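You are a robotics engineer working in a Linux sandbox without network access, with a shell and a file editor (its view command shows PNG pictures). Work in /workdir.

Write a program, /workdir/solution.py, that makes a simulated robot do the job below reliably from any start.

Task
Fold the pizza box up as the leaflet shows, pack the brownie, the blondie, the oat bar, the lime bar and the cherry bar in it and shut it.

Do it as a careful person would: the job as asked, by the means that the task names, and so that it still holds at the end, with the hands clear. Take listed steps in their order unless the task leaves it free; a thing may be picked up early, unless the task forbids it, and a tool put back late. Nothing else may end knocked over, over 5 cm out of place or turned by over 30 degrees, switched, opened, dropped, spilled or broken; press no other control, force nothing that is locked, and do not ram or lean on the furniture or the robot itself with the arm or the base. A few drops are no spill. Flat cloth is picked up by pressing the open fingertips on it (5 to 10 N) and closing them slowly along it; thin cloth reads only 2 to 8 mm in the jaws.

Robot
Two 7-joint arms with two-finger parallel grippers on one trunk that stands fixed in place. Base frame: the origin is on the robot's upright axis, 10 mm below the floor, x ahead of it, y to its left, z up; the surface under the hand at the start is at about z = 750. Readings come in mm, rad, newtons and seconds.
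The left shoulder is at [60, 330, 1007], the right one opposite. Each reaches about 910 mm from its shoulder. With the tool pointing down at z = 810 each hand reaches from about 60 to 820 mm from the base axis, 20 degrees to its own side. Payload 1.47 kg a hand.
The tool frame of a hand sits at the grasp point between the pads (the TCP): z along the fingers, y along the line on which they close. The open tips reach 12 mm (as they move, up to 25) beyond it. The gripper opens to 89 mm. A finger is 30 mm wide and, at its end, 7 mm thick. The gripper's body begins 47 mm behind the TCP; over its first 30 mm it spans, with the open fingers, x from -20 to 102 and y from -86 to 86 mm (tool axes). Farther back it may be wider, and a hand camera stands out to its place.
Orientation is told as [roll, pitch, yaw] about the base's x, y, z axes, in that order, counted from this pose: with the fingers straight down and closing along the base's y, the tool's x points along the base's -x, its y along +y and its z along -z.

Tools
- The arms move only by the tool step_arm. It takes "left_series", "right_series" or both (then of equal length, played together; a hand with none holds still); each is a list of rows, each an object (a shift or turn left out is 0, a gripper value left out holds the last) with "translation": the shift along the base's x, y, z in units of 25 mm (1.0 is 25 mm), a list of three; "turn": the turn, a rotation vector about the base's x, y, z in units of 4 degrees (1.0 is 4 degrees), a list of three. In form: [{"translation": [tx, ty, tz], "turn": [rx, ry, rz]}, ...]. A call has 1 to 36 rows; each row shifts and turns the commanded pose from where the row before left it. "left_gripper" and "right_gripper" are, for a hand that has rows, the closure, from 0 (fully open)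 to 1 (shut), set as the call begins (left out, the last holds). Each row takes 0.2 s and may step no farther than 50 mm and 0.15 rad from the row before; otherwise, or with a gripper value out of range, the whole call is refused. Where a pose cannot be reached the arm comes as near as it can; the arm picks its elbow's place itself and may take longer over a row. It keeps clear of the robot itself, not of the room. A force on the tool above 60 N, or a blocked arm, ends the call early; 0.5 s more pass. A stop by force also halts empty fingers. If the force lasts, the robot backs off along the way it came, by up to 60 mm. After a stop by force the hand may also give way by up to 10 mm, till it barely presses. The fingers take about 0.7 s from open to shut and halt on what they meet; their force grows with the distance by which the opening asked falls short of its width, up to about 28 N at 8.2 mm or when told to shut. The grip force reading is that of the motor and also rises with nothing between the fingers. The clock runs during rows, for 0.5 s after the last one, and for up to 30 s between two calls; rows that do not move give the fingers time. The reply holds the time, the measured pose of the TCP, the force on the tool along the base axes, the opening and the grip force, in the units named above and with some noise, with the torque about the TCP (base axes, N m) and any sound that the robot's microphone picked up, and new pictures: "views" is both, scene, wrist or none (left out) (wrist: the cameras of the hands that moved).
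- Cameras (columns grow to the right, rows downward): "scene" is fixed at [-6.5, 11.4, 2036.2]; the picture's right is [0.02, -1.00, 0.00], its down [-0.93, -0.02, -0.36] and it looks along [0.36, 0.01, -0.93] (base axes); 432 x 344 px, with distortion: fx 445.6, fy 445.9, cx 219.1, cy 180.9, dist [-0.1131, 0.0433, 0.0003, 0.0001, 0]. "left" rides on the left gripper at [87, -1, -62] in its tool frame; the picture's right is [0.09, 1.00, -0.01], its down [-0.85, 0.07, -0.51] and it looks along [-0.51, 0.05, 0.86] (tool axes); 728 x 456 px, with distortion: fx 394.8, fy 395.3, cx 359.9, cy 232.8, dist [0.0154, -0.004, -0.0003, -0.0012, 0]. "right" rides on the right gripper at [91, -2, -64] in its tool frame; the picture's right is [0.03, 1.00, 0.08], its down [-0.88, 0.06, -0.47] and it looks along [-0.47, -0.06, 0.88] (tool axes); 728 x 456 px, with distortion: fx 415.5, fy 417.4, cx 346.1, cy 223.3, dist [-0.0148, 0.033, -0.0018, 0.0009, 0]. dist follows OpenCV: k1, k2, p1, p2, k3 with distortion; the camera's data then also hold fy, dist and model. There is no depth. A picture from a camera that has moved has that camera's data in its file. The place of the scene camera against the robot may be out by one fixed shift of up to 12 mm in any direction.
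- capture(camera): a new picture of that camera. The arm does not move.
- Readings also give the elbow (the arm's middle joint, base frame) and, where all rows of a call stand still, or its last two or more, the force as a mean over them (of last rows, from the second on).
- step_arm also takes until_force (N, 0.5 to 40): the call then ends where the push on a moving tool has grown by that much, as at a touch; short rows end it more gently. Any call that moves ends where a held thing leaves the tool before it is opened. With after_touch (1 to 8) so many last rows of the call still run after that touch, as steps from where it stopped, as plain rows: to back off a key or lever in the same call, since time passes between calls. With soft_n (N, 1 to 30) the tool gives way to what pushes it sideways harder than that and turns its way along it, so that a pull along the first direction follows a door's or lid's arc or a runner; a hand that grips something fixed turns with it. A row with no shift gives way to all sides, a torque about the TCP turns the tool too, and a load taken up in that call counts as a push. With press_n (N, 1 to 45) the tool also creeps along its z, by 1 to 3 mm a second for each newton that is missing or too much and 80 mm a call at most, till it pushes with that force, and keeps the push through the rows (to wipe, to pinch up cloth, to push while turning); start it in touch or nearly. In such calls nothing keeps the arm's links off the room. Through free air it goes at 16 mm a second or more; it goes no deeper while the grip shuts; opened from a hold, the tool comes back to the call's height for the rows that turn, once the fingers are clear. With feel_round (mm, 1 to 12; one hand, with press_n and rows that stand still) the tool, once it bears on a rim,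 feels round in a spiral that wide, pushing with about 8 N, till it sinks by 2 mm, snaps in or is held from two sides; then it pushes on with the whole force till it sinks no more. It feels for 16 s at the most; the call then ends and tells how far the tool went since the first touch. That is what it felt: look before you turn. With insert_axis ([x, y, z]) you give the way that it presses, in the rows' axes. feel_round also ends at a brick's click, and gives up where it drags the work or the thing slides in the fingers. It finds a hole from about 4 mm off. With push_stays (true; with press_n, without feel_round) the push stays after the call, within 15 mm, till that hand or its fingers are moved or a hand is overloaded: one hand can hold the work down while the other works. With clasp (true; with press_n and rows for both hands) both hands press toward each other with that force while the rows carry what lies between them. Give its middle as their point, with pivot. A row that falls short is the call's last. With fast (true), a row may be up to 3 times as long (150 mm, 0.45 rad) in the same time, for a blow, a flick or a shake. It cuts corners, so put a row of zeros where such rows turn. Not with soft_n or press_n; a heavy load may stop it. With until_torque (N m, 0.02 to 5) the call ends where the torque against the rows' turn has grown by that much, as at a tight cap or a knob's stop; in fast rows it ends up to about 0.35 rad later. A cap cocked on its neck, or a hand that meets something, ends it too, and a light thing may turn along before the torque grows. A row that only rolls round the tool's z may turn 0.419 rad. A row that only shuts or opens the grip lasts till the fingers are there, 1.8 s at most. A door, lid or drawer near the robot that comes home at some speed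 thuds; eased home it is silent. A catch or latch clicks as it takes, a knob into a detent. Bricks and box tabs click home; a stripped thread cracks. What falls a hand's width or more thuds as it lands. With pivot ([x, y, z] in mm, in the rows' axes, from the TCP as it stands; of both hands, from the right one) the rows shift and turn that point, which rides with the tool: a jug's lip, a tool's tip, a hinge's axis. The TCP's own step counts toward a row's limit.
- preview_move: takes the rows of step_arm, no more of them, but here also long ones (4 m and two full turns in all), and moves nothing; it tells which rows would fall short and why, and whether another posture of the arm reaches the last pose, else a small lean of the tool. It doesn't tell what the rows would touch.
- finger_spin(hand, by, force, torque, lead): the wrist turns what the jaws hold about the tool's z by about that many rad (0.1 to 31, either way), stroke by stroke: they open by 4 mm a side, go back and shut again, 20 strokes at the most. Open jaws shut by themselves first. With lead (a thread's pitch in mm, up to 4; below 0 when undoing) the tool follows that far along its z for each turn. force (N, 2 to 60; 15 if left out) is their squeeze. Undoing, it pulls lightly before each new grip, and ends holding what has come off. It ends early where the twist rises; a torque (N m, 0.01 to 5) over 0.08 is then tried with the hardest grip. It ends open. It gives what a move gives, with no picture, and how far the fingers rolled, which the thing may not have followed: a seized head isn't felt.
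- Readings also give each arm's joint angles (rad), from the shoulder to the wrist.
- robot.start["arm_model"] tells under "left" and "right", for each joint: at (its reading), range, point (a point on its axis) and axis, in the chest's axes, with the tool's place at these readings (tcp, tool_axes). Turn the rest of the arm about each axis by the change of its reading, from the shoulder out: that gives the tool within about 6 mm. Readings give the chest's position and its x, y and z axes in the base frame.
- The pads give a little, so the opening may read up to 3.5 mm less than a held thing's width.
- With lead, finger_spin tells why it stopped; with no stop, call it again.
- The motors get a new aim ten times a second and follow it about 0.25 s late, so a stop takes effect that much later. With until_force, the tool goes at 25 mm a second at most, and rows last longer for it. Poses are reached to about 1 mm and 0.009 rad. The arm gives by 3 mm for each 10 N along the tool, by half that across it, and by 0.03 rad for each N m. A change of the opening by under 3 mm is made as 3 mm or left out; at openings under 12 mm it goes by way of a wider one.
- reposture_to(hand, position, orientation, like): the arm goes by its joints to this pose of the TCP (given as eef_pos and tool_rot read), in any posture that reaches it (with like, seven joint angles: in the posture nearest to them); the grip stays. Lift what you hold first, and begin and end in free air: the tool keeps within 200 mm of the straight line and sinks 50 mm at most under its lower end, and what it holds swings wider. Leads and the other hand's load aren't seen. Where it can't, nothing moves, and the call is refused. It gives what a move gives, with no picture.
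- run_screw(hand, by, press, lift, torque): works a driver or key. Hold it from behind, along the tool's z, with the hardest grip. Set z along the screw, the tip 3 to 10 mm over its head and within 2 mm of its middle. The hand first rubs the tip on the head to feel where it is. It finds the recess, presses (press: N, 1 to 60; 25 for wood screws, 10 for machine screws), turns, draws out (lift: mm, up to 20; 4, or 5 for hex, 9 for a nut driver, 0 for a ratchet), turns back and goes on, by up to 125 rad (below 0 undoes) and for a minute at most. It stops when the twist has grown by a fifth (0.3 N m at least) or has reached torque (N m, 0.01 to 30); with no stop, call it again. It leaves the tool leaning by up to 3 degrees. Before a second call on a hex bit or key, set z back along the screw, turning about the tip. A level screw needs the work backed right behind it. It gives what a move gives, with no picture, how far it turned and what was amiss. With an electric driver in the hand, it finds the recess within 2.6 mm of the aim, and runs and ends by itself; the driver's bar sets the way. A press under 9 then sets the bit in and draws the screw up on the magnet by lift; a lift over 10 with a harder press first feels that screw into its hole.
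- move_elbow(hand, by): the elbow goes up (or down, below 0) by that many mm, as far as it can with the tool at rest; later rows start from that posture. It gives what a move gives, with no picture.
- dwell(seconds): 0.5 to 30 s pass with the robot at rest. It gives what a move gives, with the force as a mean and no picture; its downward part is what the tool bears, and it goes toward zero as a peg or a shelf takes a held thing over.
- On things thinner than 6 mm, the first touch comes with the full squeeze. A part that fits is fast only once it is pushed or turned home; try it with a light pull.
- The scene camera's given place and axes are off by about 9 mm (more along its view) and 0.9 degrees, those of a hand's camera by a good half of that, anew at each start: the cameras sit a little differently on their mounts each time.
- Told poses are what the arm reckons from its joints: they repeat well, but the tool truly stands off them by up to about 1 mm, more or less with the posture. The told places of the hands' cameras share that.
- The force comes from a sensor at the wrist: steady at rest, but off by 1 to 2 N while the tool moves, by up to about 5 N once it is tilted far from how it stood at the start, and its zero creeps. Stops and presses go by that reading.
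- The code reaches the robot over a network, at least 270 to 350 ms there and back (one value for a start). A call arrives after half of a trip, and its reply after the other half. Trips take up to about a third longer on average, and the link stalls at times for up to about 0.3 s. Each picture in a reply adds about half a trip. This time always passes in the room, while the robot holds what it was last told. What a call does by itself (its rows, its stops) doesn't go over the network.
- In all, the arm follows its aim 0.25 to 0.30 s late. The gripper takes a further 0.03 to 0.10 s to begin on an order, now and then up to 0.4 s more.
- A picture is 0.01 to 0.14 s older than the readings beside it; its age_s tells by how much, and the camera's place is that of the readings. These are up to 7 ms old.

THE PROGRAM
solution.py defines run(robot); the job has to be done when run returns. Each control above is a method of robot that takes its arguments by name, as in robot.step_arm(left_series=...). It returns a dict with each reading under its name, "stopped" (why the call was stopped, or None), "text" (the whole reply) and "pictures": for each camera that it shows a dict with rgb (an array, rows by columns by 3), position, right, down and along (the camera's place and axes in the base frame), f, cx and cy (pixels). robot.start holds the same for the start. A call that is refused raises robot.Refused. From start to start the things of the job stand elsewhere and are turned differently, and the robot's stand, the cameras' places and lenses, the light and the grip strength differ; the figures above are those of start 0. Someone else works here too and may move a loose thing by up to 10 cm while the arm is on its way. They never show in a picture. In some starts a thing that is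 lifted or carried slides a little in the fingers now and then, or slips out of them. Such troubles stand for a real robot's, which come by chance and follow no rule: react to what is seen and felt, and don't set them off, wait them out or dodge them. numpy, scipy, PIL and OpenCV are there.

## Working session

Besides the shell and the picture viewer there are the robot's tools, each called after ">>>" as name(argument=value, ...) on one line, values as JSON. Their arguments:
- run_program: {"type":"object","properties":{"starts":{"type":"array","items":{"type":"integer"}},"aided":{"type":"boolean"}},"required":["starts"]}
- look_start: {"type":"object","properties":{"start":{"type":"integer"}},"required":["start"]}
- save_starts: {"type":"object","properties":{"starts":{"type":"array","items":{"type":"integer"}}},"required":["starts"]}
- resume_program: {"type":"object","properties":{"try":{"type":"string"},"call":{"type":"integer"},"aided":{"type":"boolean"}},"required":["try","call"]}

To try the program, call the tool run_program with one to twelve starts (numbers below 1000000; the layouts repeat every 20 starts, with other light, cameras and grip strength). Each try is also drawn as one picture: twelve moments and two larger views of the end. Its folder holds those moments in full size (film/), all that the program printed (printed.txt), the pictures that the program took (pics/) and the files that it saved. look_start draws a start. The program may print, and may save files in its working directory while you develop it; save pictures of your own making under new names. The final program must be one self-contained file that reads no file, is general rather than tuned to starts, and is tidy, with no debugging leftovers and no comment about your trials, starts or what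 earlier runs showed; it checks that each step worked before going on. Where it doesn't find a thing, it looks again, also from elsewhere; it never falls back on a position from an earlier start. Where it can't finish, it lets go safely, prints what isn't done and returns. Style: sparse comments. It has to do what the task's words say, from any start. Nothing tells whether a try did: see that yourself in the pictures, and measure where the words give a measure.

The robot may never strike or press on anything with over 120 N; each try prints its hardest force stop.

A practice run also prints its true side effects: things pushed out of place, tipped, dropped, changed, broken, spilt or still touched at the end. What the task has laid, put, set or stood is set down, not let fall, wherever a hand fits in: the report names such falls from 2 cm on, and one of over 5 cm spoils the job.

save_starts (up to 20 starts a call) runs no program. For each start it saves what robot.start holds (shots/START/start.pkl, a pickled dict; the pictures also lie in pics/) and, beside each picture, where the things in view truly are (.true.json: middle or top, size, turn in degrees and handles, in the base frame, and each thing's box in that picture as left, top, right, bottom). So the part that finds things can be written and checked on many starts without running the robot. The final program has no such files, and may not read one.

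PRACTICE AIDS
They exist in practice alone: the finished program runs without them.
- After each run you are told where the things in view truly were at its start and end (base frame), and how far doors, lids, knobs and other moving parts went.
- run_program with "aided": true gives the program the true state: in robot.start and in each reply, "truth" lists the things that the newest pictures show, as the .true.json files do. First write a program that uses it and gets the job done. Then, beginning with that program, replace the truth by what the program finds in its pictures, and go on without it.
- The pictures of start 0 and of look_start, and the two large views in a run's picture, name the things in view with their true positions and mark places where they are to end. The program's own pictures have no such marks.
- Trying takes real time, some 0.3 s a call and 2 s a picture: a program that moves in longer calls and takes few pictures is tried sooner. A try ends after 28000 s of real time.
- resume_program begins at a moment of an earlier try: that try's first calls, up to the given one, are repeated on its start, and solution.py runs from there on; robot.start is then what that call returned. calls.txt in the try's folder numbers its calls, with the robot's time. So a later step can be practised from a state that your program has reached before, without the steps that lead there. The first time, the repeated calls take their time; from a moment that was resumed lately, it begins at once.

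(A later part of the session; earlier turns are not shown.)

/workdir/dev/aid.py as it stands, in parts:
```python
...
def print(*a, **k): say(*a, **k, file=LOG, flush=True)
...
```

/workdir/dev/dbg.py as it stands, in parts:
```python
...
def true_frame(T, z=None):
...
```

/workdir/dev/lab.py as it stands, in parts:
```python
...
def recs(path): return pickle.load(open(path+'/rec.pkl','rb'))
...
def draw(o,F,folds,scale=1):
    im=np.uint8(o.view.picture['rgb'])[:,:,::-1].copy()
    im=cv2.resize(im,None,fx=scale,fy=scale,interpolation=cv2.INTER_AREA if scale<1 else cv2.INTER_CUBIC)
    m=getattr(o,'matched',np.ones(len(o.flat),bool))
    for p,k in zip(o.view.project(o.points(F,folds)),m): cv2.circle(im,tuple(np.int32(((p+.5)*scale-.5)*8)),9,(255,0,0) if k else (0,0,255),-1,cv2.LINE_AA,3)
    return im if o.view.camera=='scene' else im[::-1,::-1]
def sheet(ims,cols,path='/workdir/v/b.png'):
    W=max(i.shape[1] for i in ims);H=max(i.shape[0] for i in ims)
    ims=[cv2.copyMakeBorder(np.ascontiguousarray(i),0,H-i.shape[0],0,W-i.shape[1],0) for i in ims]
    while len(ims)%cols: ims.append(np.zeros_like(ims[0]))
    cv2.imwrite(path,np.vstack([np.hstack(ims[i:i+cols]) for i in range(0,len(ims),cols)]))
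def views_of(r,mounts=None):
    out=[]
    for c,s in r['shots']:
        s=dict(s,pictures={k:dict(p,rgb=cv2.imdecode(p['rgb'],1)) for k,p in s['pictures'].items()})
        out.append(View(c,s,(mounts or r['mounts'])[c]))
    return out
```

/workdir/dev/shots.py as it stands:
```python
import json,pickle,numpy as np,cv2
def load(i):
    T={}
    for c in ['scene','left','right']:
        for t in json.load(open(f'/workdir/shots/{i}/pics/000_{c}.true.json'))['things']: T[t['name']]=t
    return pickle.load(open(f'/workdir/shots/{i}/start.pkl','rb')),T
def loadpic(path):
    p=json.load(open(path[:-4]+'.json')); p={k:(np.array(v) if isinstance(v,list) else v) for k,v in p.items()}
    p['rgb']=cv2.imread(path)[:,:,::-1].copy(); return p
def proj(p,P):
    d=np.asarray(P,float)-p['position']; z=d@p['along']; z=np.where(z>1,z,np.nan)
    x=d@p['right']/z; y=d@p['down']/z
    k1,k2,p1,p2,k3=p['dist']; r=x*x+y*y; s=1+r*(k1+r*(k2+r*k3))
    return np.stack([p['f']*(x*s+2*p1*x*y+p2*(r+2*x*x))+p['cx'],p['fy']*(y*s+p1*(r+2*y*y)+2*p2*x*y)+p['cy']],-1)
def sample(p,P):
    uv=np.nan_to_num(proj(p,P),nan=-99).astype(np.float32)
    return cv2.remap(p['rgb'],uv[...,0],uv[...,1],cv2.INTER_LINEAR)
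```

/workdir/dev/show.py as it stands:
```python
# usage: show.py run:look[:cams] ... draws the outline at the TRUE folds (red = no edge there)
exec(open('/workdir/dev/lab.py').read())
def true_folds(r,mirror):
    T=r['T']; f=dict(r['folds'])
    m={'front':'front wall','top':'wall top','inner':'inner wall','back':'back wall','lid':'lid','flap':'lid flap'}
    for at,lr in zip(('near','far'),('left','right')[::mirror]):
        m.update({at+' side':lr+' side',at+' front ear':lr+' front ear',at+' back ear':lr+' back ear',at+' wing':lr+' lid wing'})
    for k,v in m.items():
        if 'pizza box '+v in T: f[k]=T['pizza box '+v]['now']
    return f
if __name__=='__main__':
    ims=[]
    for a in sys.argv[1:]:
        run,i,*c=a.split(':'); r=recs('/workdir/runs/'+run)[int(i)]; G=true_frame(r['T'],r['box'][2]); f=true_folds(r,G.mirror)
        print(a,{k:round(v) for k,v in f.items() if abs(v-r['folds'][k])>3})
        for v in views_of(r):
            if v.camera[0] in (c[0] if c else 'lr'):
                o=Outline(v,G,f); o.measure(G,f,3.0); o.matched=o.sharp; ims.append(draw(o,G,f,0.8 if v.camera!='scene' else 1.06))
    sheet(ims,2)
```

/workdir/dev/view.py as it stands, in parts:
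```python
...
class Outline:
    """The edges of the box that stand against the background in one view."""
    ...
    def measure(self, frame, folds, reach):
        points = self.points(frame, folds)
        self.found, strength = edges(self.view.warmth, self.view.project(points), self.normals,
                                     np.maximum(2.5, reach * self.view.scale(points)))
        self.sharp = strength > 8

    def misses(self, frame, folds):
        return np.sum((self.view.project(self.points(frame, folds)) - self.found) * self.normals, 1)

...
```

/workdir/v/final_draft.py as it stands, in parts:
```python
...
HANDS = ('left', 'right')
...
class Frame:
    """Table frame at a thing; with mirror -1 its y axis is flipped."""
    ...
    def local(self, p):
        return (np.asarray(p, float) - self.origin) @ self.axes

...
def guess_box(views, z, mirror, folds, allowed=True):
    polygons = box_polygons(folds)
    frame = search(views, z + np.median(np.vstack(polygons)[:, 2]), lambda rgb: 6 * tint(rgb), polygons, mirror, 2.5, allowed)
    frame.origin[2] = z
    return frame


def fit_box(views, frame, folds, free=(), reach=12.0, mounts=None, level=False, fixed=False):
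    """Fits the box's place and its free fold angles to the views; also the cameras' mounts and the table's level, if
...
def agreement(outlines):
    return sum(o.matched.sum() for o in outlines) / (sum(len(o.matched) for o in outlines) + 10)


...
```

View /workdir/v/b.png

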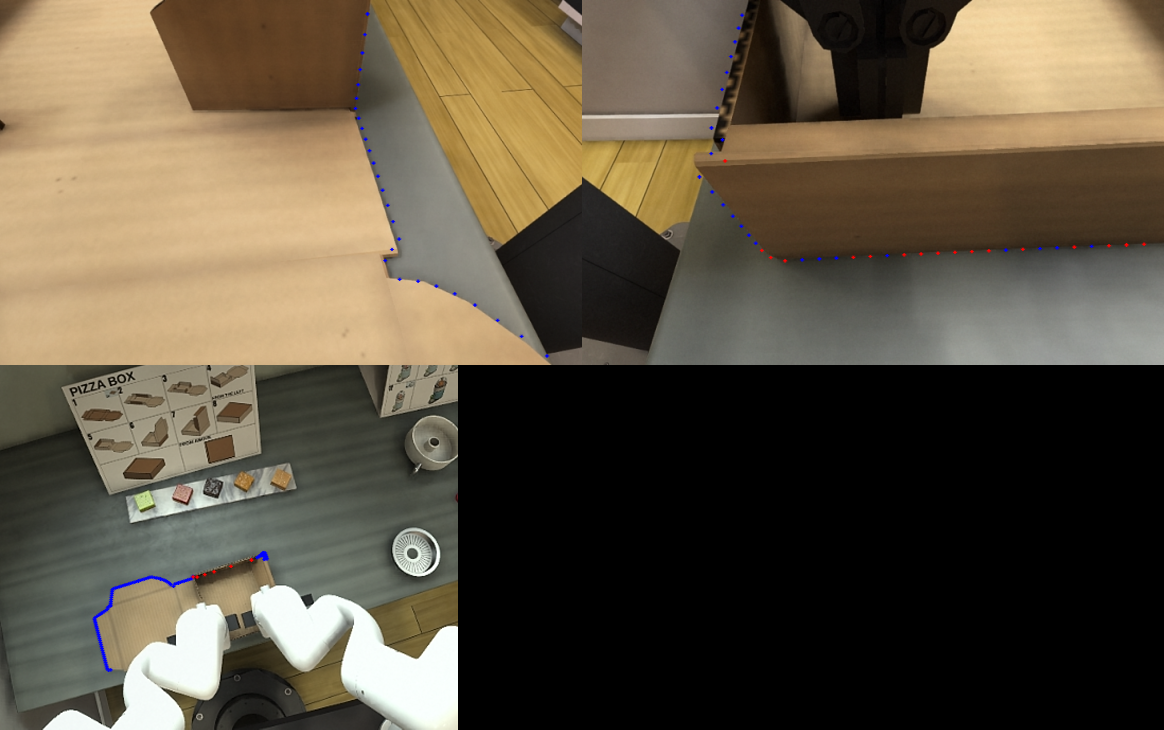

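```bash
cd /workdir && for r in runs/10[25678]_start*; do echo "$r: $(sed -n '/^lock_front/,/^crease_wings/p' $r/log.txt | grep -E '^ +home ' | sed 's/\[ */[/g; s/  */ /g' | awk '{printf "%s/%s ", $3, $6}')"; done | cut -c1-200; sed -n '/^pack_bar/,$p' runs/108_start42/log.txt | cut -c1-210 | sed 's/  */ /g' | head -60
```

```text
runs/102_start11: -52.1/24 -56./20 -57.7/22 -59.7/24 -62.3/24 -64.9/24 -69.1/21 -69./29 -69.3/8 
runs/102_start12: -60.3/11 -64.8/13 -68.9/15 -68.8/23 -69.5/14 
runs/102_start17: -57.6/12 -61.4/15 -68.8/12 -68.9/22 -69.5/11 
runs/102_start19: -54.9/14 -55.4/19 -56.8/22 -60.2/24 -62.9/25 -69.3/23 -69.3/32 -70./F[2 
runs/102_start2: 
runs/102_start21: -57.4/8 -61.9/8 -65.5/F[1 -68.4/12 -68.5/17 -68.7/14 
runs/102_start4: -57.4/11 -60.7/12 -64.5/12 -69./11 -69.2/18 -69.7/13 
runs/102_start7: -62./F[0 -68.3/7 -68.1/15 -68.8/13 
runs/105_start12: -58.3/F[-1 -61.8/13 -67.3/12 -68.7/18 -68.8/25 -69.3/10 
runs/105_start2: -59.3/10 -61.1/14 -66.8/12 -68.2/19 -68.2/26 -69.5/11 
runs/105_start21: -57.5/8 -62.2/7 -65.7/F[0 -68.3/12 -68.7/16 -68.9/13 
runs/105_start3: -59.4/9 -60.9/12 -63./14 -67.8/12 -69./18 -69./23 -69.4/12 
runs/105_start4: -56.7/11 -59.5/12 -62.1/13 -66.2/F[0 -68.8/15 -68.9/20 -69.3/10 
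runs/105_start7: -56.3/F[2 -60.8/8 -65.2/8 -68.4/10 -68.5/17 -68.8/8 
runs/106_start10: -57.3/7 -62.7/F[-2 -68./8 -68.5/15 -69./10 
runs/106_start13: 
runs/106_start14: -55.3/11 -58./12 -61.1/13 -66.3/10 -68.6/15 -68.9/22 -69.3/9 
runs/106_start15: -61.4/9 -66.6/F[0 -68.5/15 -68.3/21 -69./13 
runs/106_start16: -58./12 -59.1/19 -61.6/23 -67.4/F[0 -68.8/31 -69.3/F[-3 -69.6/16 
runs/106_start8: -58.4/12 -60.8/15 -66.6/13 -68./19 -68.4/29 -69.2/11 
runs/107_start1: -58.5/14 -60.7/15 -63.7/15 -67./14 -68.6/18 -68.7/27 -69.4/9 
runs/107_start12: -56.8/11 -59.9/13 -64.3/12 -68.6/13 -68.7/F[-1 -69.3/11 
runs/107_start13: -59.3/11 -62.2/14 -67.2/F[-1 -68.8/22 -69./28 -69.6/12 
runs/107_start16: -56.4/16 -57.9/F[-2 -60.2/26 -64.9/28 -68.8/31 -69.2/39 -69.8/17 
runs/107_start32: -57./7 -61.4/8 -65.1/9 -68.1/12 -68.6/17 -68.9/10 
runs/107_start8: -57.2/15 -59.3/17 -61.6/19 -67./F[0 -68.5/24 -68.2/34 -69.2/11 
runs/108_start32: -59.6/6 -63.3/8 -65.4/11 -68.1/14 -68.4/F[0 -68.7/11 
runs/108_start42: -60./8 -64.2/8 -67.3/11 -67.7/15 -68.2/F[1 
runs/108_start47: -60./10 -66.9/10 -68.6/19 -68.8/27 -69.4/14 
runs/108_start49: -59.7/12 -63./F[-1 -68.3/15 -68.2/28 -69.2/12 
runs/108_start51: -59.6/10 -62.9/12 -68.5/F[2 -68.6/20 -69.3/F[2 
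runs/108_start57: -62.8/6 -66.8/F[-1 -68.3/15 -68.5/25 -69.2/13 
runs/108_start59: -67.9/0 -72.6/4 -73.8/14 -89.1/2 -97.6/2 -105.6/1 -113./-1 -118.6/0 -123.9/2 -124.1/F[0 -124.5/13 -65.2/0 -70.5/0 -75.7/0 -81./-1 -85.7/2 -91.9/2 -98.9/2 -105.3/1 -111.8/1 -117.7/0 -
runs/108_start66: -57.6/14 -58.6/21 -62.2/24 -68.7/21 -68.8/33 -69.6/13 
pack_bar 
 L23 t=755 ok 0.52 moved 3.7 err [ 0.3 -5.4] 0.3 Rw=101
 L24 t=771 ok 0.54 moved 4.2 err [ 2.1 -4.2] 1.0 
 L25 t=788 ok 0.74 moved 9.0 err [-0.7 -3.1] 0.1 
 hover [253.9 187.6 12. ] q 0.64 ('blondie', array([-6. , 3.7]), 0, array([-1.1, -1.9]))
 grip 3.2:0.0 grip 1.9:0.0 grip 0.6:1.0 grip -0.7:3.8 L27 t=834 ok 0.57 moved 5.0 err [-0.4 2. ] -0.4 
 set [-31.1 5. 6.8] F[ 0 0 -1] 
 L28 t=848 ok 0.52 moved 7.9 err [0.8 4.2] -0.2 
 packed [-31. 3. 3.] q 0.00 ('blondie', array([-0.4, 4. ]), 0, array([ 2., -1.]))
pack_bar 
 L30 t=861 ok 0.69 moved 1.1 err [-0.7 -2.6] 0.2 
 hover [259.3 85.2 12. ] q 0.63 ('lime bar', array([-6.5, 2.7]), 0, array([-1.3, -1.2]))
 grip 3.2:0.2 grip 1.9:0.1 grip 0.6:1.7 grip -0.7:4.0 L32 t=904 ok 0.53 moved 5.2 err [1.3 2.1] -0.2 
 set [31.2 5.2 7.4] F[0 0 0] 
 L33 t=919 ok 0.57 moved 7.1 err [0.7 4. ] -0.3 
 packed [31. 3. 3.] q 0.00 ('lime bar', array([0., 4.]), 0, array([-1., 1.]))
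pack_bar 
 L35 t=933 ok 0.70 moved 2.6 err [-0.3 -2.8] -0.8 
 hover [264.5 -85.6 12. ] q 0.55 ('cherry bar', array([-1.2, 0.7]), 0, array([-0.3, -0.8]))
 grip 3.2:0.1 grip 1.9:0.0 grip 0.6:0.1 grip -0.7:1.8 L37 t=976 ok 0.57 moved 19.8 err [-2.5 15.6] -1.3 
 set [-31.4 -48.2 27.7] F[1 0 0] 
 set [ 269. -101.4 19.2] F[ 0 0 -1] 
FAILED Failure('the bar was not set down') [('pack_bar', 1586)] []
 failed 
pack_bar 1
 L39 t=1021 ok 0.78 moved 21.5 err [ 0.6 -2.6] -0.3 b:6 l:10
 L40 t=1034 ok 0.74 moved 3.2 err [ 1.7 -3.9] -0.3 
 hover [264.1 -86.8 12. ] q 0.54 ('cherry bar', array([-0.9, 0.6]), -1, array([-0.2, -0.9]))
 grip 3.2:0.0 grip 1.9:0.1 grip 0.6:0.2 grip -0.7:1.5 grip -2.0:3.5 L42 t=1082 ok 0.55 moved 20.4 err [-3. 14.4] -0.1 
 set [-31.4 -48. 31.6] F[ 1 0 -1] 
 set [ 269.3 -106.4 19.4] F[0 0 1] 
FAILED Failure('the bar was not set down') [('pack_bar', 1586)] []
 failed 
pack_bar 2
 L44 t=1127 ok 0.75 moved 18.9 err [ 0.1 -3.5] -0.2 b:1 l:21
 L45 t=1141 ok 0.69 moved 2.1 err [ 0.4 -2. ] -0.4 
 hover [265.5 -88.5 12. ] q 0.54 ('cherry bar', array([-0.9, 0.8]), 0, array([-0.3, -0.8]))
 grip 3.2:0.1 grip 1.9:0.2 grip 0.6:0.1 grip -0.7:1.7 grip -2.0:3.4 L47 t=1190 ok 0.54 moved 3.5 err [-0.2 1.3] -0.6 
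 set [-31.2 -47.6 9.7] F[1 0 0] 
 L48 t=1206 ok 0.49 moved 1.7 err [ 0. -1.5] -0.3 
 packed [-30. -46. 3.] q 0.00 ('cherry bar', array([0.6, 2.5]), 1, array([-1., 1.]))
pack_bar 
 L50 t=1223 ok 0.71 moved 3.8 err [-0.5 -5.5] -0.5 
 hover [ 276.3 -173.7 12. ] q 0.85 ('brownie', array([-0.4, 0.6]), 1, array([-3.1, -1.9]))
 grip 3.2:0.1 grip 1.9:1.0 grip 0.6:1.1 grip -0.7:3.0 L52 t=1271 ok 0.58 moved 10.4 err [-3.4 1.9] -1.3 
 set [ 31. -47.4 10.4] F[1 0 1] 
 L53 t=1286 ok 0.51 moved 4.2 err [ 0.3 -1.7] -0.3 
 packed [ 33. -47. 3.] q 0.00 ('brownie', array([1.8, 0.7]), 0, array([-2., -1.]))
pack_bar 
 L55 t=1301 ok 0.70 moved 0.3 err [-0.2 -5.7] 0.1 
 hover [259.6 7. 12. ] q 0.69 ('oat bar', array([-6.7, -1.2]), 0, array([-3.5, -2.2]))
FAILED Failure("stopped in row 1 (left hand): the force on the tool changed by as much as was asked; the commanded pose now lies on the row's line, as far al [('pack_bar', 1583), ('pick', 1545), ('move', 139)] 
 failed [260.9 6.5 33. ] F[0 0 0] 
pack_bar 1
 L58 t=1346 ok 0.78 moved 3.7 err [ 0.6 -2.7] -0.3 b:8 l:8
 L59 t=1355 ok 0.78 moved 3.0 err [ 2.1 -4.3] -0.2 
 hover [263.3 -48. 12. ] q 0.59 ('oat bar', array([-0.7, 0.7]), 0, array([-2.8, -1.3]))
 grip 3.2:0.0 grip 1.9:1.2 grip 0.6:3.3 L61 t=1399 ok 0.60 moved 5.0 err [-0.8 -0. ] -0.4 
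 set [-0.6 59.2 9.6] F[0 0 0] 
 L62 t=1415 ok 0.63 moved 4.7 err [-1.5 -1.7] -0.5 
```

```bash
cd /workdir && head -12 runs/108_start42/log.txt | cut -c1-220; cat dev/view.py; python3 - <<'E'
import pickle,numpy as np,glob
np.set_printoptions(precision=1,suppress=True,linewidth=200)
for f in sorted(glob.glob('/workdir/runs/10[78]_start*/rec.pkl')):
    R=pickle.load(open(f,'rb'))
    print(f.split('/')[-2], *R[6]['mounts'].values())
E
python3 dev/show.py 108_start42:26:lrs 108_start42:37:lrs
```

```text
survey 
  err [-0.6 -2.3  1. ] ('left', 'right', 'scene') slab [699.6  46.7 748. ] [ 76.4 420.8   0. ] 0.46 goal [444. -36. 736.] 8.0 leaflet 803.6053218771568 8.0
crease_sides 
  L4 t=60 ok 0.83 moved 2.3 err [ 0.1 -0.7] -0.5 
  L5 t=80 ok 0.85 moved 2.0 err [ 0.  -0.3] -0.2 
  L6 t=89 ok 0.51 moved 3.2 err [-0.5 -1.9] 0.1 
  loaded [-0.9 -1.2] [-149.9   -0.6   -1. ] F[-37   0   1] [149.4   0.9  -0.1] F[36  2  5]  
  pry [-144.9    0.5   20.9] F[0 0 1] [147.1  -1.6  20.8] F[0 0 0] Ls=25 Rs=22 
  L7 t=114 ok 0.67 moved 5.1 err [-0.1 -3.2] 0.2 Rs=15 ns:23 fs:21
fold_sides 
  L8 t=123 ok 0.66 moved 0.4 err [-0.  -3.1] 0.2  ns:24 fs:21
  flat [-63.2   0.5  13.2] F[ 1  3 22] [50.2  0.9  3.8] F[-1  1 42] Ls=161 Lfe=-79 Lbe=-79 


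def tint(rgb):
    return (rgb[..., 0] - rgb[..., 2]) / (rgb[..., 0] + rgb[..., 2] + 20)


def hue(rgb):
    warm = rgb[..., :2].max(-1)
    return (warm - rgb[..., 2]) / (warm + rgb[..., 2] + 20)


def light(rgb):
    return np.log(rgb.mean(-1) + 15)


def cake(rgb):
    """High for all that is dark or has a strong warm colour, low for marble and steel."""
    return rgb[..., :2].max(-1) - 2 * rgb[..., 2]


def sample(image, uv):
    if not uv.size:
        return np.zeros(uv.shape[:-1] + image.shape[2:])
    uv = np.float32(uv)
    return cv2.remap(image, uv[..., 0], uv[..., 1], cv2.INTER_LINEAR, borderMode=cv2.BORDER_REPLICATE)


def edges(image, uv, normals, reach):
    """Where the image drops most along each normal, within reach pixels, and by how much."""
    steps = np.linspace(-1, 1, 41) * reach[:, None]
    gap = np.maximum(1, reach / 15)[:, None]
    inner, outer = (sample(image, uv[:, None] + normals[:, None] * (steps + d)[..., None]) for d in (-gap, gap))
    best = (np.arange(len(uv)), np.argmax(inner - outer, 1))
    return uv + normals * steps[best][:, None], (inner - outer)[best] * (best[1] % 40 > 0)


def robot_balls(reading, camera):
    """Balls [x, y, z, radius] that cover the arms."""
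    balls = []
    for hand in HANDS:
        axes = Rotation.from_euler('xyz', reading[hand + '_tool_rot']).as_matrix() @ DOWN
        opening = reading[hand + '_opening']
        parts = [(0, s * (opening / 2 + out), tip_reach(opening) - back, radius) for s in (-1, 1)
                 for out, back, radius in ((0, 6, 18), (2, 25, 19), (5, 45, 22), (10, 65, 26))]
        if hand != camera:
            parts += [(0, 0, -85, 60), (50, 0, -80, 30), (95, 0, -75, 40), (0, 0, -150, 60), (0, 0, -230, 80)]
        parts = np.array(parts)
        balls += list(np.c_[parts[:, :3] @ axes.T + reading[hand + '_eef_pos'], parts[:, 3]])
        if camera == 'scene':
            balls += list(np.linspace(balls[-1] + vec(0, 0, 60, 0), vec(*reading[hand + '_elbow'], 80), 6))
    return np.array(balls)


class View:
    def __init__(self, camera, reading, mount, tray=None):
        self.camera, self.picture, self.tray = camera, reading['pictures'][camera], tray
        self.rgb = cv2.GaussianBlur(np.asarray(self.picture['rgb'], np.float32), (0, 0), 0.6)
        self.warmth = self.rgb @ np.float32([1, 0, -0.8])
        self.balls = robot_balls(reading, camera)
        self.correct(mount)

    def correct(self, mount):
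        """Applies the shift and turn by which the camera sits off its given place."""
        axes = np.array([self.picture[k] for k in ('right', 'down', 'along')])
        self.position, self.axes = self.picture['position'] + mount[:3] @ axes, turn(mount[3:]) @ axes

    def project(self, points):
        p = self.picture
        d = (points - self.position) @ self.axes.T
        x, y = (np.clip(d[..., i] / np.maximum(d[..., 2], 5), -50, 50) for i in (0, 1))
        k1, k2, p1, p2, k3 = p['dist']
        r = np.minimum(x * x + y * y, 1.5)
        s = 1 + r * (k1 + r * (k2 + r * k3)) + 2 * (p1 * y + p2 * x) * (r < 1.5)
        return np.stack([p['f'] * (x * s + p2 * r) + p['cx'], p['fy'] * (y * s + p1 * r) + p['cy']], -1)

    def scale(self, points):
        """Pixels per mm."""
        return self.picture['f'] / np.maximum((points - self.position) @ self.axes[2], 5)

    def shows(self, points):
        uv = self.project(points)
        seen = np.all((uv > 4) & (uv < vec(*self.warmth.shape[::-1]) - 5), -1)
        rays, distance = unit(points - self.position), np.linalg.norm(points - self.position, axis=-1)
        for ball in self.balls:
            centre = ball[:3] - self.position
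            along = rays @ centre
            seen &= (along < 0) | (along > distance) | (centre @ centre - along ** 2 > ball[3] ** 2)
        if self.tray:
            at_rim = points + rays * (self.tray.origin[2] + WALL + CARD - points[..., 2:]) / rays[..., 2:]
            seen &= (inside_tray(self.tray, points) > 0) == (inside_tray(self.tray, at_rim) > 0)
        return seen


class Outline:
    """The edges of the box that stand against the background in one view."""

    def __init__(self, view, frame, folds, spacing=5.0):
        self.view = view
        self.mask = np.zeros(view.warmth.shape, np.uint8)
        parts = []
        for i, (spin, shift, panel) in enumerate(zip(*folded(*folds.items()), PANELS.values())):
            eye = (frame.local(view.position) - shift) @ spin
            face = CARD * (eye[2] > CARD / 2)
            corners = view.project(frame.world(lifted(panel[3], face) @ spin.T + shift))
            cv2.fillPoly(self.mask, [np.int32(corners * 8)], 255, shift=3)
            points, outward = rim(np.array(panel[3], float), spacing)
            rim_shows = (np.sum((eye[:2] - points) * outward, 1) > 0) & (outward @ spin[2, :2] > 0.6)
            parts.append(np.c_[points, np.where(rim_shows, CARD - face, face), lifted(outward, 0), np.full(len(points), i)])
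        parts = np.vstack(parts)
        self.flat, self.panel = parts[:, :3], parts[:, 6].astype(int)
        points = self.points(frame, folds)
        uv = view.project(points)
        out, along = (view.project(self.points(frame, folds, d)) - uv for d in (parts[:, 3:6], np.cross((0, 0, 1), parts[:, 3:6])))
        normals = unit(along[:, ::-1] * (1, -1))
        width = np.sum(out * normals, 1)
        self.normals = normals * np.sign(width)[:, None]
        covered = sample(self.mask, uv[:, None] + self.normals[:, None] * vec(2.5, 4)[:, None]).max(1) > 64
        glare = sample(view.rgb, uv[:, None] - 3 * self.normals[:, None])[:, 0, 2] > 235
        keep = view.shows(points) & ~covered & ~glare & (np.abs(width) > 0.15 * view.scale(points))
        self.flat, self.panel, self.normals = self.flat[keep], self.panel[keep], self.normals[keep]

    def points(self, frame, folds, off=0.0):
        spins, shifts = folded(*folds.items())
        return frame.world(np.einsum('nij,nj->ni', spins[self.panel], self.flat + off) + shifts[self.panel])

    def measure(self, frame, folds, reach):
        points = self.points(frame, folds)
        self.found, strength = edges(self.view.warmth, self.view.project(points), self.normals,
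                                     np.maximum(2.5, reach * self.view.scale(points)))
        self.sharp = strength > 8

    def misses(self, frame, folds):
        return np.sum((self.view.project(self.points(frame, folds)) - self.found) * self.normals, 1)

    def evidence(self, frame, folds):
        """How much more of the outline lies on an edge than off one; edges that coincide count once."""
        self.measure(frame, folds, 3.0)
        points = self.points(frame, folds)
        uv = self.view.project(points)
        crowd = np.maximum(0, 1 - np.linalg.norm(uv[:, None] - uv, axis=-1) / (8 * self.view.scale(points))).sum(1)
        return np.sum((1.6 * self.sharp - 0.6) / crowd)
107_start1 [ 0.8  6.5 -2.7 -0.2 -0.2 -0.3] [ 2.7  4.7  7.5 -0.4 -0.2 -0.2] [-0.7 -4.3 -4.4 -0.2 -0.  -0.8]
107_start12 [ 2.2  1.  -4.3  0.3  0.4  0.2] [ 6.4 -6.5 -1.9  0.4 -0.9  0.2] [-0.1 -1.1  6.9 -0.5 -0.4  0.7]
107_start13 [ 0.1 -1.6  8.1 -0.1 -0.5 -0.1] [-0.5 -0.1  3.7 -0.4 -0.5  0.2] [-6.1 -4.1  1.4 -0.2  0.2 -0.5]
107_start16 [ 4.1 -2.   5.4  0.   0.   0.4] [-0.8  6.2  2.2 -0.2 -0.3  0.2] [  3.2   4.8 -13.1  -0.1  -0.3  -0.3]
107_start32 [ 0.4 -6.7 -6.4  0.5  0.   0.1] [ 1.2 -3.6 -8.5  0.6  0.1  0.3] [ 7.7  2.6  3.   0.2 -0.4 -0.3]
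107_start8 [-3.1 -1.4 12.2 -0.3 -0.2  0.1] [-7.  -0.7 -1.9 -0.3 -0.6 -0. ] [ 0.8 -1.8  5.6 -0.7 -0.6 -0.1]
108_start32 [ 0.7 -6.6 -6.9  0.4  0.   0.1] [ 0.9 -3.5 -8.5  0.6  0.1  0.3] [ 7.1  2.5  3.2  0.2 -0.4 -0.3]
108_start42 [ 5.5  5.7 13.8 -1.1  1.6  0.5] [-2.2 -4.2  4.6  0.1  0.2 -0.1] [ 0.3 -0.1  6.1 -0.2 -0.3 -0.2]
108_start47 [ -0.2   2.2 -11.2   0.6  -0.4  -0.1] [ 5.6 -5.4  4.9 -0.2  0.2 -0.1] [ 3.9 -0.3 -6.8  0.1 -0.6  0.3]
108_start49 [ 6.  -1.7  1.  -0.3  0.4 -0.2] [  2.8  -0.3 -13.2  -0.3   0.2   0.1] [-5.9  1.5  1.2 -0.1 -0.1 -0.4]
108_start51 [-4.9  3.1 -5.7  0.3  0.5 -0. ] [  6.1   1.7 -11.    0.2   0.3  -0.8] [-1.1 -5.6  9.  -0.6 -0.3 -0.3]
108_start57 [ 5.1 -3.2  2.5  0.2  0.2 -0.1] [ 4.  -0.  -5.9 -0.2  0.3  0.1] [ 2.2 -9.2 -6.1  0.1 -0.1 -0.6]
108_start59 [-5.5 -4.4 -0.   0.1 -0.5 -0.6] [ 1.9  4.8 -5.   0.  -0.1 -0.3] [ 0.7  0.7  8.5 -0.3 -0.9 -1. ]
108_start66 [ 1.8 -1.9  7.3 -0.2  0.2 -0.2] [  5.2   0.1 -13.3   0.3   0.1  -0.1] [-12.8  -0.9  -7.3   0.5  -0.2  -0.4]
108_start42:26:lrs {'back': 9, 'lid': 6, 'flap': 56}
108_start42:37:lrs {'top': 94, 'inner': 85, 'back': 9}
```

View /workdir/v/b.png

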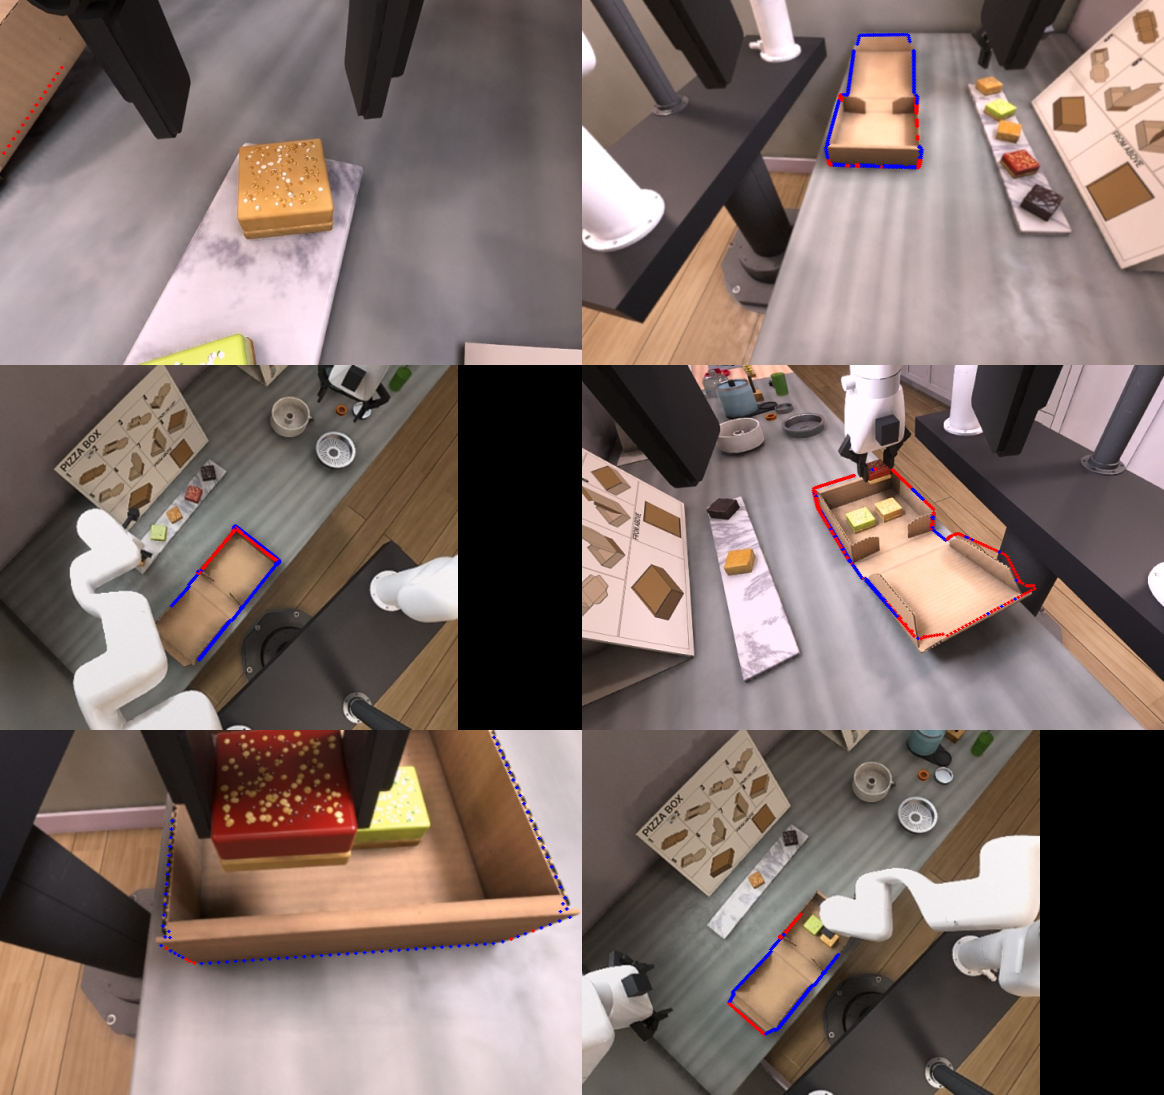

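```bash
cd /workdir && cat dev/lab.py dev/show.py; cat > dev/t_cal.py <<'E'
import sys; sys.path.insert(0,'dev')
from lab import *
import pickle
run=sys.argv[1]
R=pickle.load(open(f'runs/{run}/rec.pkl','rb'))
print([ (r['stage'],[c for c,_ in r['shots']]) for r in R[:5]])
E
python3 dev/t_cal.py 108_start42
```

```text
import sys,pickle,glob,time; sys.path.insert(0,'/workdir/dev')
from shots import load
import os
for _f in ('core','dbg','model','view','see','bars','spot'):
    if os.path.exists(f'/workdir/dev/{_f}.py'): exec(compile(open(f'/workdir/dev/{_f}.py').read(),_f,'exec'))
def recs(path): return pickle.load(open(path+'/rec.pkl','rb'))
def tru(r): return {t['name']:t for t in r.get('truth') or []}
NAMES=('brownie','blondie','oat bar','lime bar','cherry bar')
def shot(i):
    s,T=load(i); F=true_frame(T); F.origin[2]-=.3; M=pickle.load(open('/workdir/dev/mounts.pkl','rb'))[i]
    for k in range(i%20,80,20):
        for n,t in load(k)[1].items(): T.setdefault(n,t)
    return [View(c,s,M[c]) for c in ('left','right','scene')],F,T
def draw(o,F,folds,scale=1):
    im=np.uint8(o.view.picture['rgb'])[:,:,::-1].copy()
    im=cv2.resize(im,None,fx=scale,fy=scale,interpolation=cv2.INTER_AREA if scale<1 else cv2.INTER_CUBIC)
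    m=getattr(o,'matched',np.ones(len(o.flat),bool))
    for p,k in zip(o.view.project(o.points(F,folds)),m): cv2.circle(im,tuple(np.int32(((p+.5)*scale-.5)*8)),9,(255,0,0) if k else (0,0,255),-1,cv2.LINE_AA,3)
    return im if o.view.camera=='scene' else im[::-1,::-1]
def sheet(ims,cols,path='/workdir/v/b.png'):
    W=max(i.shape[1] for i in ims);H=max(i.shape[0] for i in ims)
    ims=[cv2.copyMakeBorder(np.ascontiguousarray(i),0,H-i.shape[0],0,W-i.shape[1],0) for i in ims]
    while len(ims)%cols: ims.append(np.zeros_like(ims[0]))
    cv2.imwrite(path,np.vstack([np.hstack(ims[i:i+cols]) for i in range(0,len(ims),cols)]))
def views_of(r,mounts=None):
    out=[]
    for c,s in r['shots']:
        s=dict(s,pictures={k:dict(p,rgb=cv2.imdecode(p['rgb'],1)) for k,p in s['pictures'].items()})
        out.append(View(c,s,(mounts or r['mounts'])[c]))
    return out
# usage: show.py run:look[:cams] ... draws the outline at the TRUE folds (red = no edge there)
exec(open('/workdir/dev/lab.py').read())
def true_folds(r,mirror):
    T=r['T']; f=dict(r['folds'])
    m={'front':'front wall','top':'wall top','inner':'inner wall','back':'back wall','lid':'lid','flap':'lid flap'}
    for at,lr in zip(('near','far'),('left','right')[::mirror]):
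        m.update({at+' side':lr+' side',at+' front ear':lr+' front ear',at+' back ear':lr+' back ear',at+' wing':lr+' lid wing'})
    for k,v in m.items():
        if 'pizza box '+v in T: f[k]=T['pizza box '+v]['now']
    return f
if __name__=='__main__':
    ims=[]
    for a in sys.argv[1:]:
        run,i,*c=a.split(':'); r=recs('/workdir/runs/'+run)[int(i)]; G=true_frame(r['T'],r['box'][2]); f=true_folds(r,G.mirror)
        print(a,{k:round(v) for k,v in f.items() if abs(v-r['folds'][k])>3})
        for v in views_of(r):
            if v.camera[0] in (c[0] if c else 'lr'):
                o=Outline(v,G,f); o.measure(G,f,3.0); o.matched=o.sharp; ims.append(draw(o,G,f,0.8 if v.camera!='scene' else 1.06))
    sheet(ims,2)
[('survey', ['left', 'right', 'scene']), ('survey', ['left', 'right']), ('survey', ['left', 'right']), ('survey', ['left', 'right']), ('crease_sides', ['left', 'right', 'scene'])]
```

```bash
cd /workdir && cat > dev/t_cal.py <<'E'
exec(open('/workdir/dev/lab.py').read())
run=sys.argv[1]
R=recs('runs/'+run); r=R[4]; G=Frame(*r['box']); ims=[]
for k in range(4):
    for v in views_of(R[k],r['mounts']):
        if v.camera=='left':
            o=Outline(v,G,{}); o.measure(G,{},2.0); o.matched=o.sharp&(abs(o.misses(G,{}))<2); print(k,len(o.matched),o.matched.mean()); ims.append(draw(o,G,{},1))
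sheet(ims,2)
E
python3 dev/t_cal.py 108_start42
```

```text
0 333 0.918918918918919
1 112 0.36607142857142855
2 167 0.2754491017964072
3 244 0.6434426229508197
```

View /workdir/v/b.png

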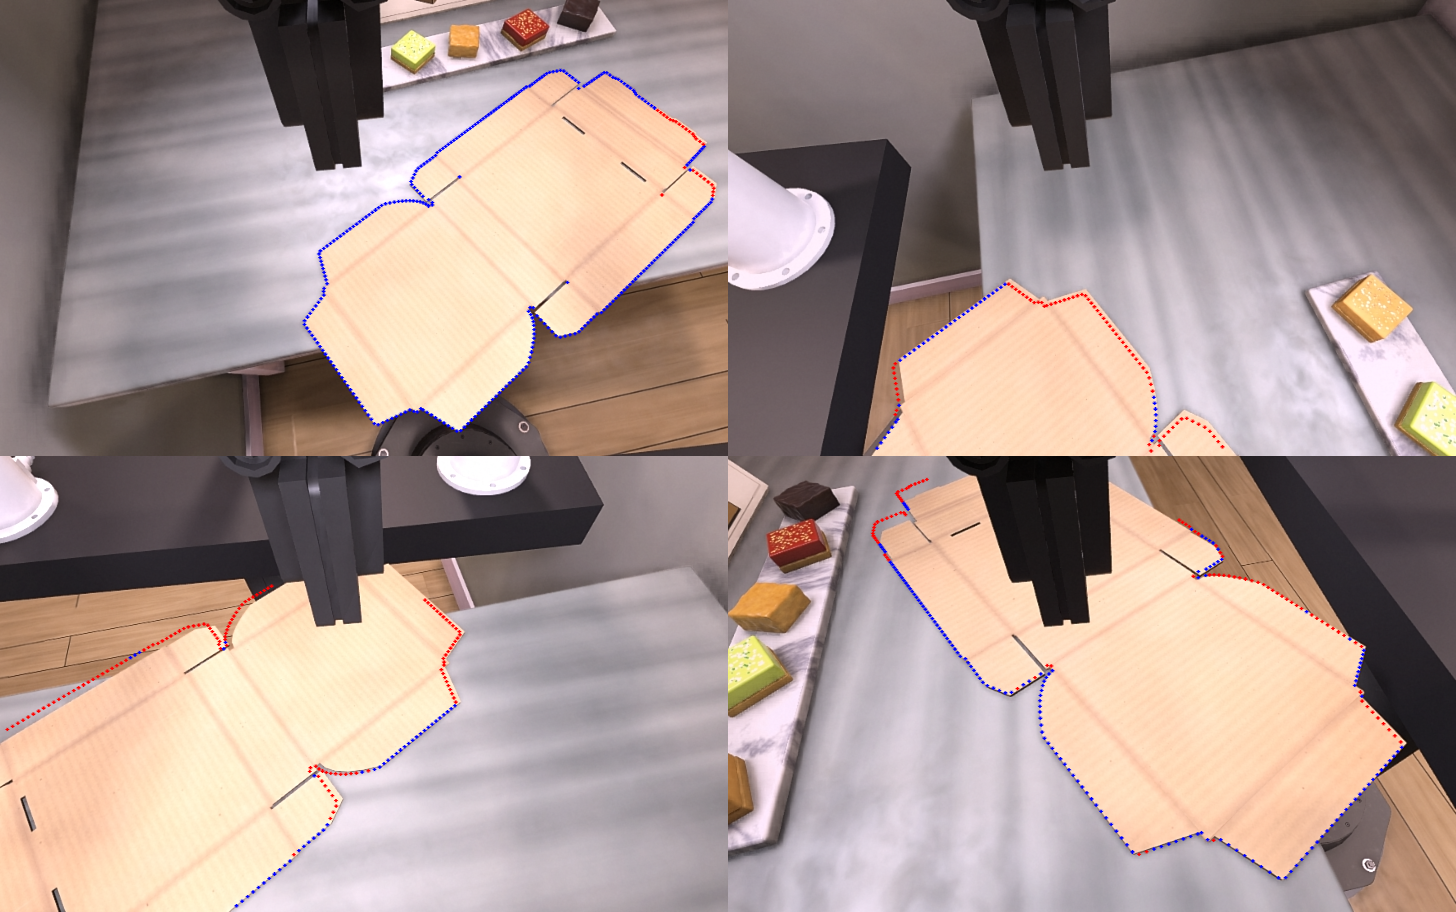

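```bash
cd /workdir && cat > dev/t_cal2.py <<'E'
exec(open('/workdir/dev/lab.py').read())
for run in sys.argv[1:]:
    R=recs(run); r=R[4]
    if r['stage']=='survey': continue
    G=Frame(*r['box']); z=G.origin[2]
    Z={c:np.zeros(6) for c in ('left','right','scene')}
    views=[v for k in range(4) for v in views_of(R[k],Z) if v.camera!='scene']
    m={h:np.zeros(6) for h in HANDS}
    F=fit_box(views[:2],guess_box(views[:2],742,G.mirror,{}),{},reach=25,mounts=m,level=True)[0]
    print(run[5:],'blank',G.local(F.origin),F.yaw-G.yaw)
    m={h:np.zeros(6) for h in HANDS}; t=time.time()
    F,_,o=fit_box(views,F,{},reach=20,mounts=m,level=True)
    pr=lambda tag:print(' ',tag,true_frame(r['T'],z).local(F.origin),*m.values(),np.int32([100*agreement([x]) for x in o]),'%.1fs'%(time.time()-t))
    pr('lev')
    F.origin[2]=z
    F,_,o=fit_box(views,F,{},reach=8,mounts=m); pr('r8 ')
    F,_,o=fit_box(views,F,{},reach=20,mounts=m); pr('r20')
E
python3 dev/t_cal2.py runs/108_start42 runs/105_start2 runs/108_start59
```

```text
108_start42 blank [2.1 2.  9.2] 0.2024922810815184
  lev [ -0.2  -0.3 -15.2] [-1.1 -9.9 22.9  0.1  0.5 -0. ] [ -3.1 -10.6  18.5   0.2   0.1  -0.2] [79 81 73 65 66 64 85 95] 0.6s
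  r8  [-1. -2. -0.] [ 5.5  5.9 13.9 -1.1  1.6  0.5] [-2.2 -4.2  4.6  0.1  0.2 -0.1] [90 96 31 93 26 82 61 95] 1.4s
  r20 [-0.9 -2.  -0. ] [ 6.5  2.5 14.8 -0.7  1.7  0.5] [-2.3 -4.3  4.6  0.1  0.2 -0.1] [88 96 36 93 25 87 53 95] 2.3s
105_start2 blank [-2.  -3.1 -4.2] 0.19264970428032058
  lev [ 0.1 -0.8 -9. ] [ 4.8  0.2  2.2 -0.6  0.1 -0.1] [ 2.9 -3.8  4.8  0.4 -0.2  0. ] [95 96 93 93 90 94 81 95] 0.5s
  r8  [ 0.  -1.2 -0. ] [ 6.   6.  -5.6 -0.9  0.3 -0.1] [ 3.   1.4 -3.4  0.2 -0.2  0. ] [96 96 89 92 74 95 80 95] 1.2s
  r20 [ 0.  -1.1 -0. ] [ 6.   5.9 -5.6 -0.9  0.3 -0. ] [ 3.   1.4 -3.4  0.2 -0.3  0. ] [96 96 91 93 73 95 79 95] 1.8s
108_start59 blank [ 1.  -1.1 -1.9] 0.3132395341824148
  lev [ 0.   0.7 -5.4] [-5.5 -7.2  5.1  0.2 -0.5 -0.7] [ 2.1  2.8  0.2  0.  -0.1 -0.3] [96 94 92 92 96 95 95 93] 0.5s
  r8  [ 0.1  1.  -0. ] [-5.5 -4.5  0.   0.1 -0.5 -0.6] [ 1.9  4.7 -5.   0.  -0.1 -0.3] [96 94 93 91 96 95 95 83] 1.0s
  r20 [ 0.1  1.  -0. ] [-5.6 -4.5  0.   0.1 -0.5 -0.6] [ 2.   4.8 -5.   0.  -0.1 -0.3] [96 94 93 91 96 95 95 84] 1.5s
```

```bash
cd /workdir && cat > dev/t_cal2.py <<'E'
exec(open('/workdir/dev/lab.py').read())
for run in sys.argv[1:]:
    R=recs(run); r=R[4]
    if r['stage']=='survey': continue
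    G=Frame(*r['box']); z=G.origin[2]
    Z={c:np.zeros(6) for c in ('left','right','scene')}
    views=[v for k in range(4) for v in views_of(R[k],Z) if v.camera!='scene']
    m={h:np.zeros(6) for h in HANDS}
    F0=fit_box(views[:2],guess_box(views[:2],742,G.mirror,{}),{},reach=25,mounts=m,level=True)[0]
    pr=lambda tag:print(tag,true_frame(r['T'],z).local(F.origin)[:2],*m.values(),np.int32([100*agreement([x]) for x in o]))
    m={h:np.zeros(6) for h in HANDS}; F0.origin[2]=z
    F,_,o=fit_box(views,F0,{},reach=20,mounts=m); a1=agreement(o); m1=dict(m)
    F,_,o=fit_box(views,F,{},reach=8,mounts=m)
    pr('%s d %.1f old %.1f'%(run[5:].replace('start',''),max(abs(m[h]-m1[h]).max() for h in HANDS),max(abs(m[h]-r['mounts'][h]).max() for h in HANDS)))
E
python3 dev/t_cal2.py runs/10[5678]_start* | sed 's/  */ /g'
```

```text
105_12 d 0.0 old 0.1 [ 0.8 -0.5] [ 2.2 1. -4.3 0.3 0.4 0.2] [ 6.4 -6.2 -1.9 0.3 -0.9 0.2] [95 96 92 85 90 93 88 89]
105_2 d 0.2 old 0.2 [ 0. -1.2] [ 5.9 6.2 -5.7 -1. 0.3 -0. ] [ 3. 1.4 -3.4 0.2 -0.3 0. ] [96 96 89 92 73 95 79 95]
105_21 d 0.0 old 0.0 [-1.3 1.6] [ 5.4 3.6 14. -0. -0.2 -0.4] [-0.4 -0.4 -1.8 0.1 0.2 -0.1] [96 96 91 92 94 96 93 95]
105_3 d 5.2 old 0.1 [0. 1.4] [-1.3 -1. 3.4 -0.1 0.1 -0.8] [ 2. 7.7 -5.2 -0.4 -0.3 0.6] [96 65 93 45 95 82 91 87]
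105_4 d 0.1 old 0.1 [-1.3 0.4] [-4.5 3.2 2.7 -0.4 -0. -0.5] [ 4.1 0.8 -3. -0.1 0.3 -0.2] [96 96 91 91 95 94 94 94]
105_7 d 0.0 old 0.0 [ 0.2 -0.1] [-0.2 3.2 2.5 0.6 0.7 0.4] [ 4.4 4.1 1.2 -0.2 -0. -0.4] [96 96 92 93 95 96 95 95]
106_10 d 0.1 old 0.1 [0.1 0.1] [ 1.5 -1.5 -3.7 0.1 -0.2 0.3] [ 4.8 3.7 -1.5 -0.3 0.1 0.8] [96 95 94 66 93 77 92 93]
106_13 d 0.0 old 0.1 [ 0.1 -0.2] [ 0.3 -1.5 8.1 -0.1 -0.4 -0.1] [-0.3 0. 3.6 -0.4 -0.5 0.2] [95 96 90 91 95 95 92 95]
106_14 d 0.1 old 0.1 [-0.7 0.9] [ 4.3 -0.8 0.4 0.3 0.1 0.1] [-1.1 1.4 9.4 -0.3 -0.4 -0. ] [96 94 92 79 95 95 94 94]
106_15 d 0.1 old 0.0 [-1. 0.8] [-3. -0.2 1.2 -0.2 0.3 0.5] [ 4.2 -3.2 -1.2 -0.1 0.5 0.2] [96 96 88 93 94 96 95 95]
106_16 d 0.1 old 0.1 [-1.4 0.6] [ 3.2 -2.3 4.9 0.1 -0.1 0.3] [-1.4 5.1 1.8 -0. -0.3 0.2] [96 93 93 91 95 88 95 73]
106_8 d 0.1 old 0.1 [0.1 0.1] [-3.4 -2.8 12.5 -0.2 -0.3 0. ] [-7.1 -0. -2.1 -0.4 -0.6 -0.1] [96 94 90 93 95 96 92 95]
107_1 d 0.1 old 0.2 [-0. -0.1] [ 0.9 6.6 -2.7 -0.2 -0.2 -0.3] [ 2.8 4.7 7.6 -0.4 -0.2 -0.2] [96 96 86 92 70 95 86 95]
107_12 d 0.0 old 0.1 [ 0.8 -0.5] [ 2.3 0.9 -4.3 0.3 0.4 0.2] [ 6.4 -6.5 -1.9 0.4 -0.9 0.2] [95 96 91 85 91 93 88 88]
107_13 d 0.1 old 0.1 [ 0.1 -0.2] [ 0.1 -1.7 8.1 -0.1 -0.5 -0.1] [-0.4 -0.1 3.6 -0.4 -0.5 0.2] [95 96 91 92 94 95 92 95]
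107_16 d 0.1 old 1.0 [-1.4 0.5] [ 3.4 -2.3 5.2 0.1 -0.1 0.3] [-1.3 5.2 2. -0. -0.3 0.2] [96 93 90 92 95 87 95 77]
107_32 d 1.6 old 0.3 [ 0.1 -0.6] [ 0.6 -7. -6.4 0.5 0.1 0.1] [ 1.2 -3.6 -8.5 0.6 0.1 0.3] [65 96 89 92 19 95 50 93]
107_8 d 0.8 old 0.1 [-0.1 -0.7] [-3.1 -1.4 12.2 -0.3 -0.2 0.1] [-7. -0.7 -1.9 -0.3 -0.6 -0. ] [96 95 90 93 93 96 88 95]
108_32 d 1.0 old 0.3 [-1.1 -0.4] [ 0.4 -6.6 -7. 0.4 -0. 0.1] [ 0.9 -3.5 -8.5 0.6 0.1 0.3] [66 96 90 92 11 95 55 94]
108_42 d 0.4 old 0.1 [-1. -2.] [ 5.4 5.8 13.8 -1.1 1.6 0.5] [-2.2 -4.2 4.6 0.1 0.2 -0.1] [89 96 31 93 25 83 60 95]
108_47 d 0.0 old 0.0 [ 0.2 -0.1] [ -0.2 2.2 -11.2 0.6 -0.4 -0.1] [ 5.7 -5.4 4.8 -0.2 0.2 -0.1] [96 96 88 93 92 96 91 95]
108_49 d 0.1 old 0.0 [-0.2 -0.5] [ 6. -1.6 1. -0.3 0.4 -0.2] [ 2.8 -0.3 -13.2 -0.3 0.2 0.1] [96 95 90 92 94 95 93 95]
108_51 d 0.3 old 0.0 [-0.4 0.8] [-5. 3.1 -5.6 0.3 0.5 -0. ] [ 6.1 1.7 -11. 0.2 0.3 -0.8] [96 95 91 92 76 96 76 94]
108_57 d 0.1 old 0.1 [-1.2 1.3] [ 5.1 -3.2 2.5 0.3 0.2 -0.1] [ 3.9 -0.1 -5.9 -0.2 0.3 0.1] [86 95 89 94 93 96 92 93]
108_59 d 0.1 old 0.0 [0.1 1. ] [-5.6 -4.5 0. 0.1 -0.5 -0.6] [ 1.9 4.8 -5. 0. -0.1 -0.3] [96 94 93 91 96 95 95 84]
108_66 d 0.1 old 0.1 [0.3 0.8] [ 1.8 -1.9 7.3 -0.2 0.2 -0.2] [ 5.2 0.1 -13.3 0.3 0.1 -0.1] [96 96 90 93 95 96 94 95]
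```

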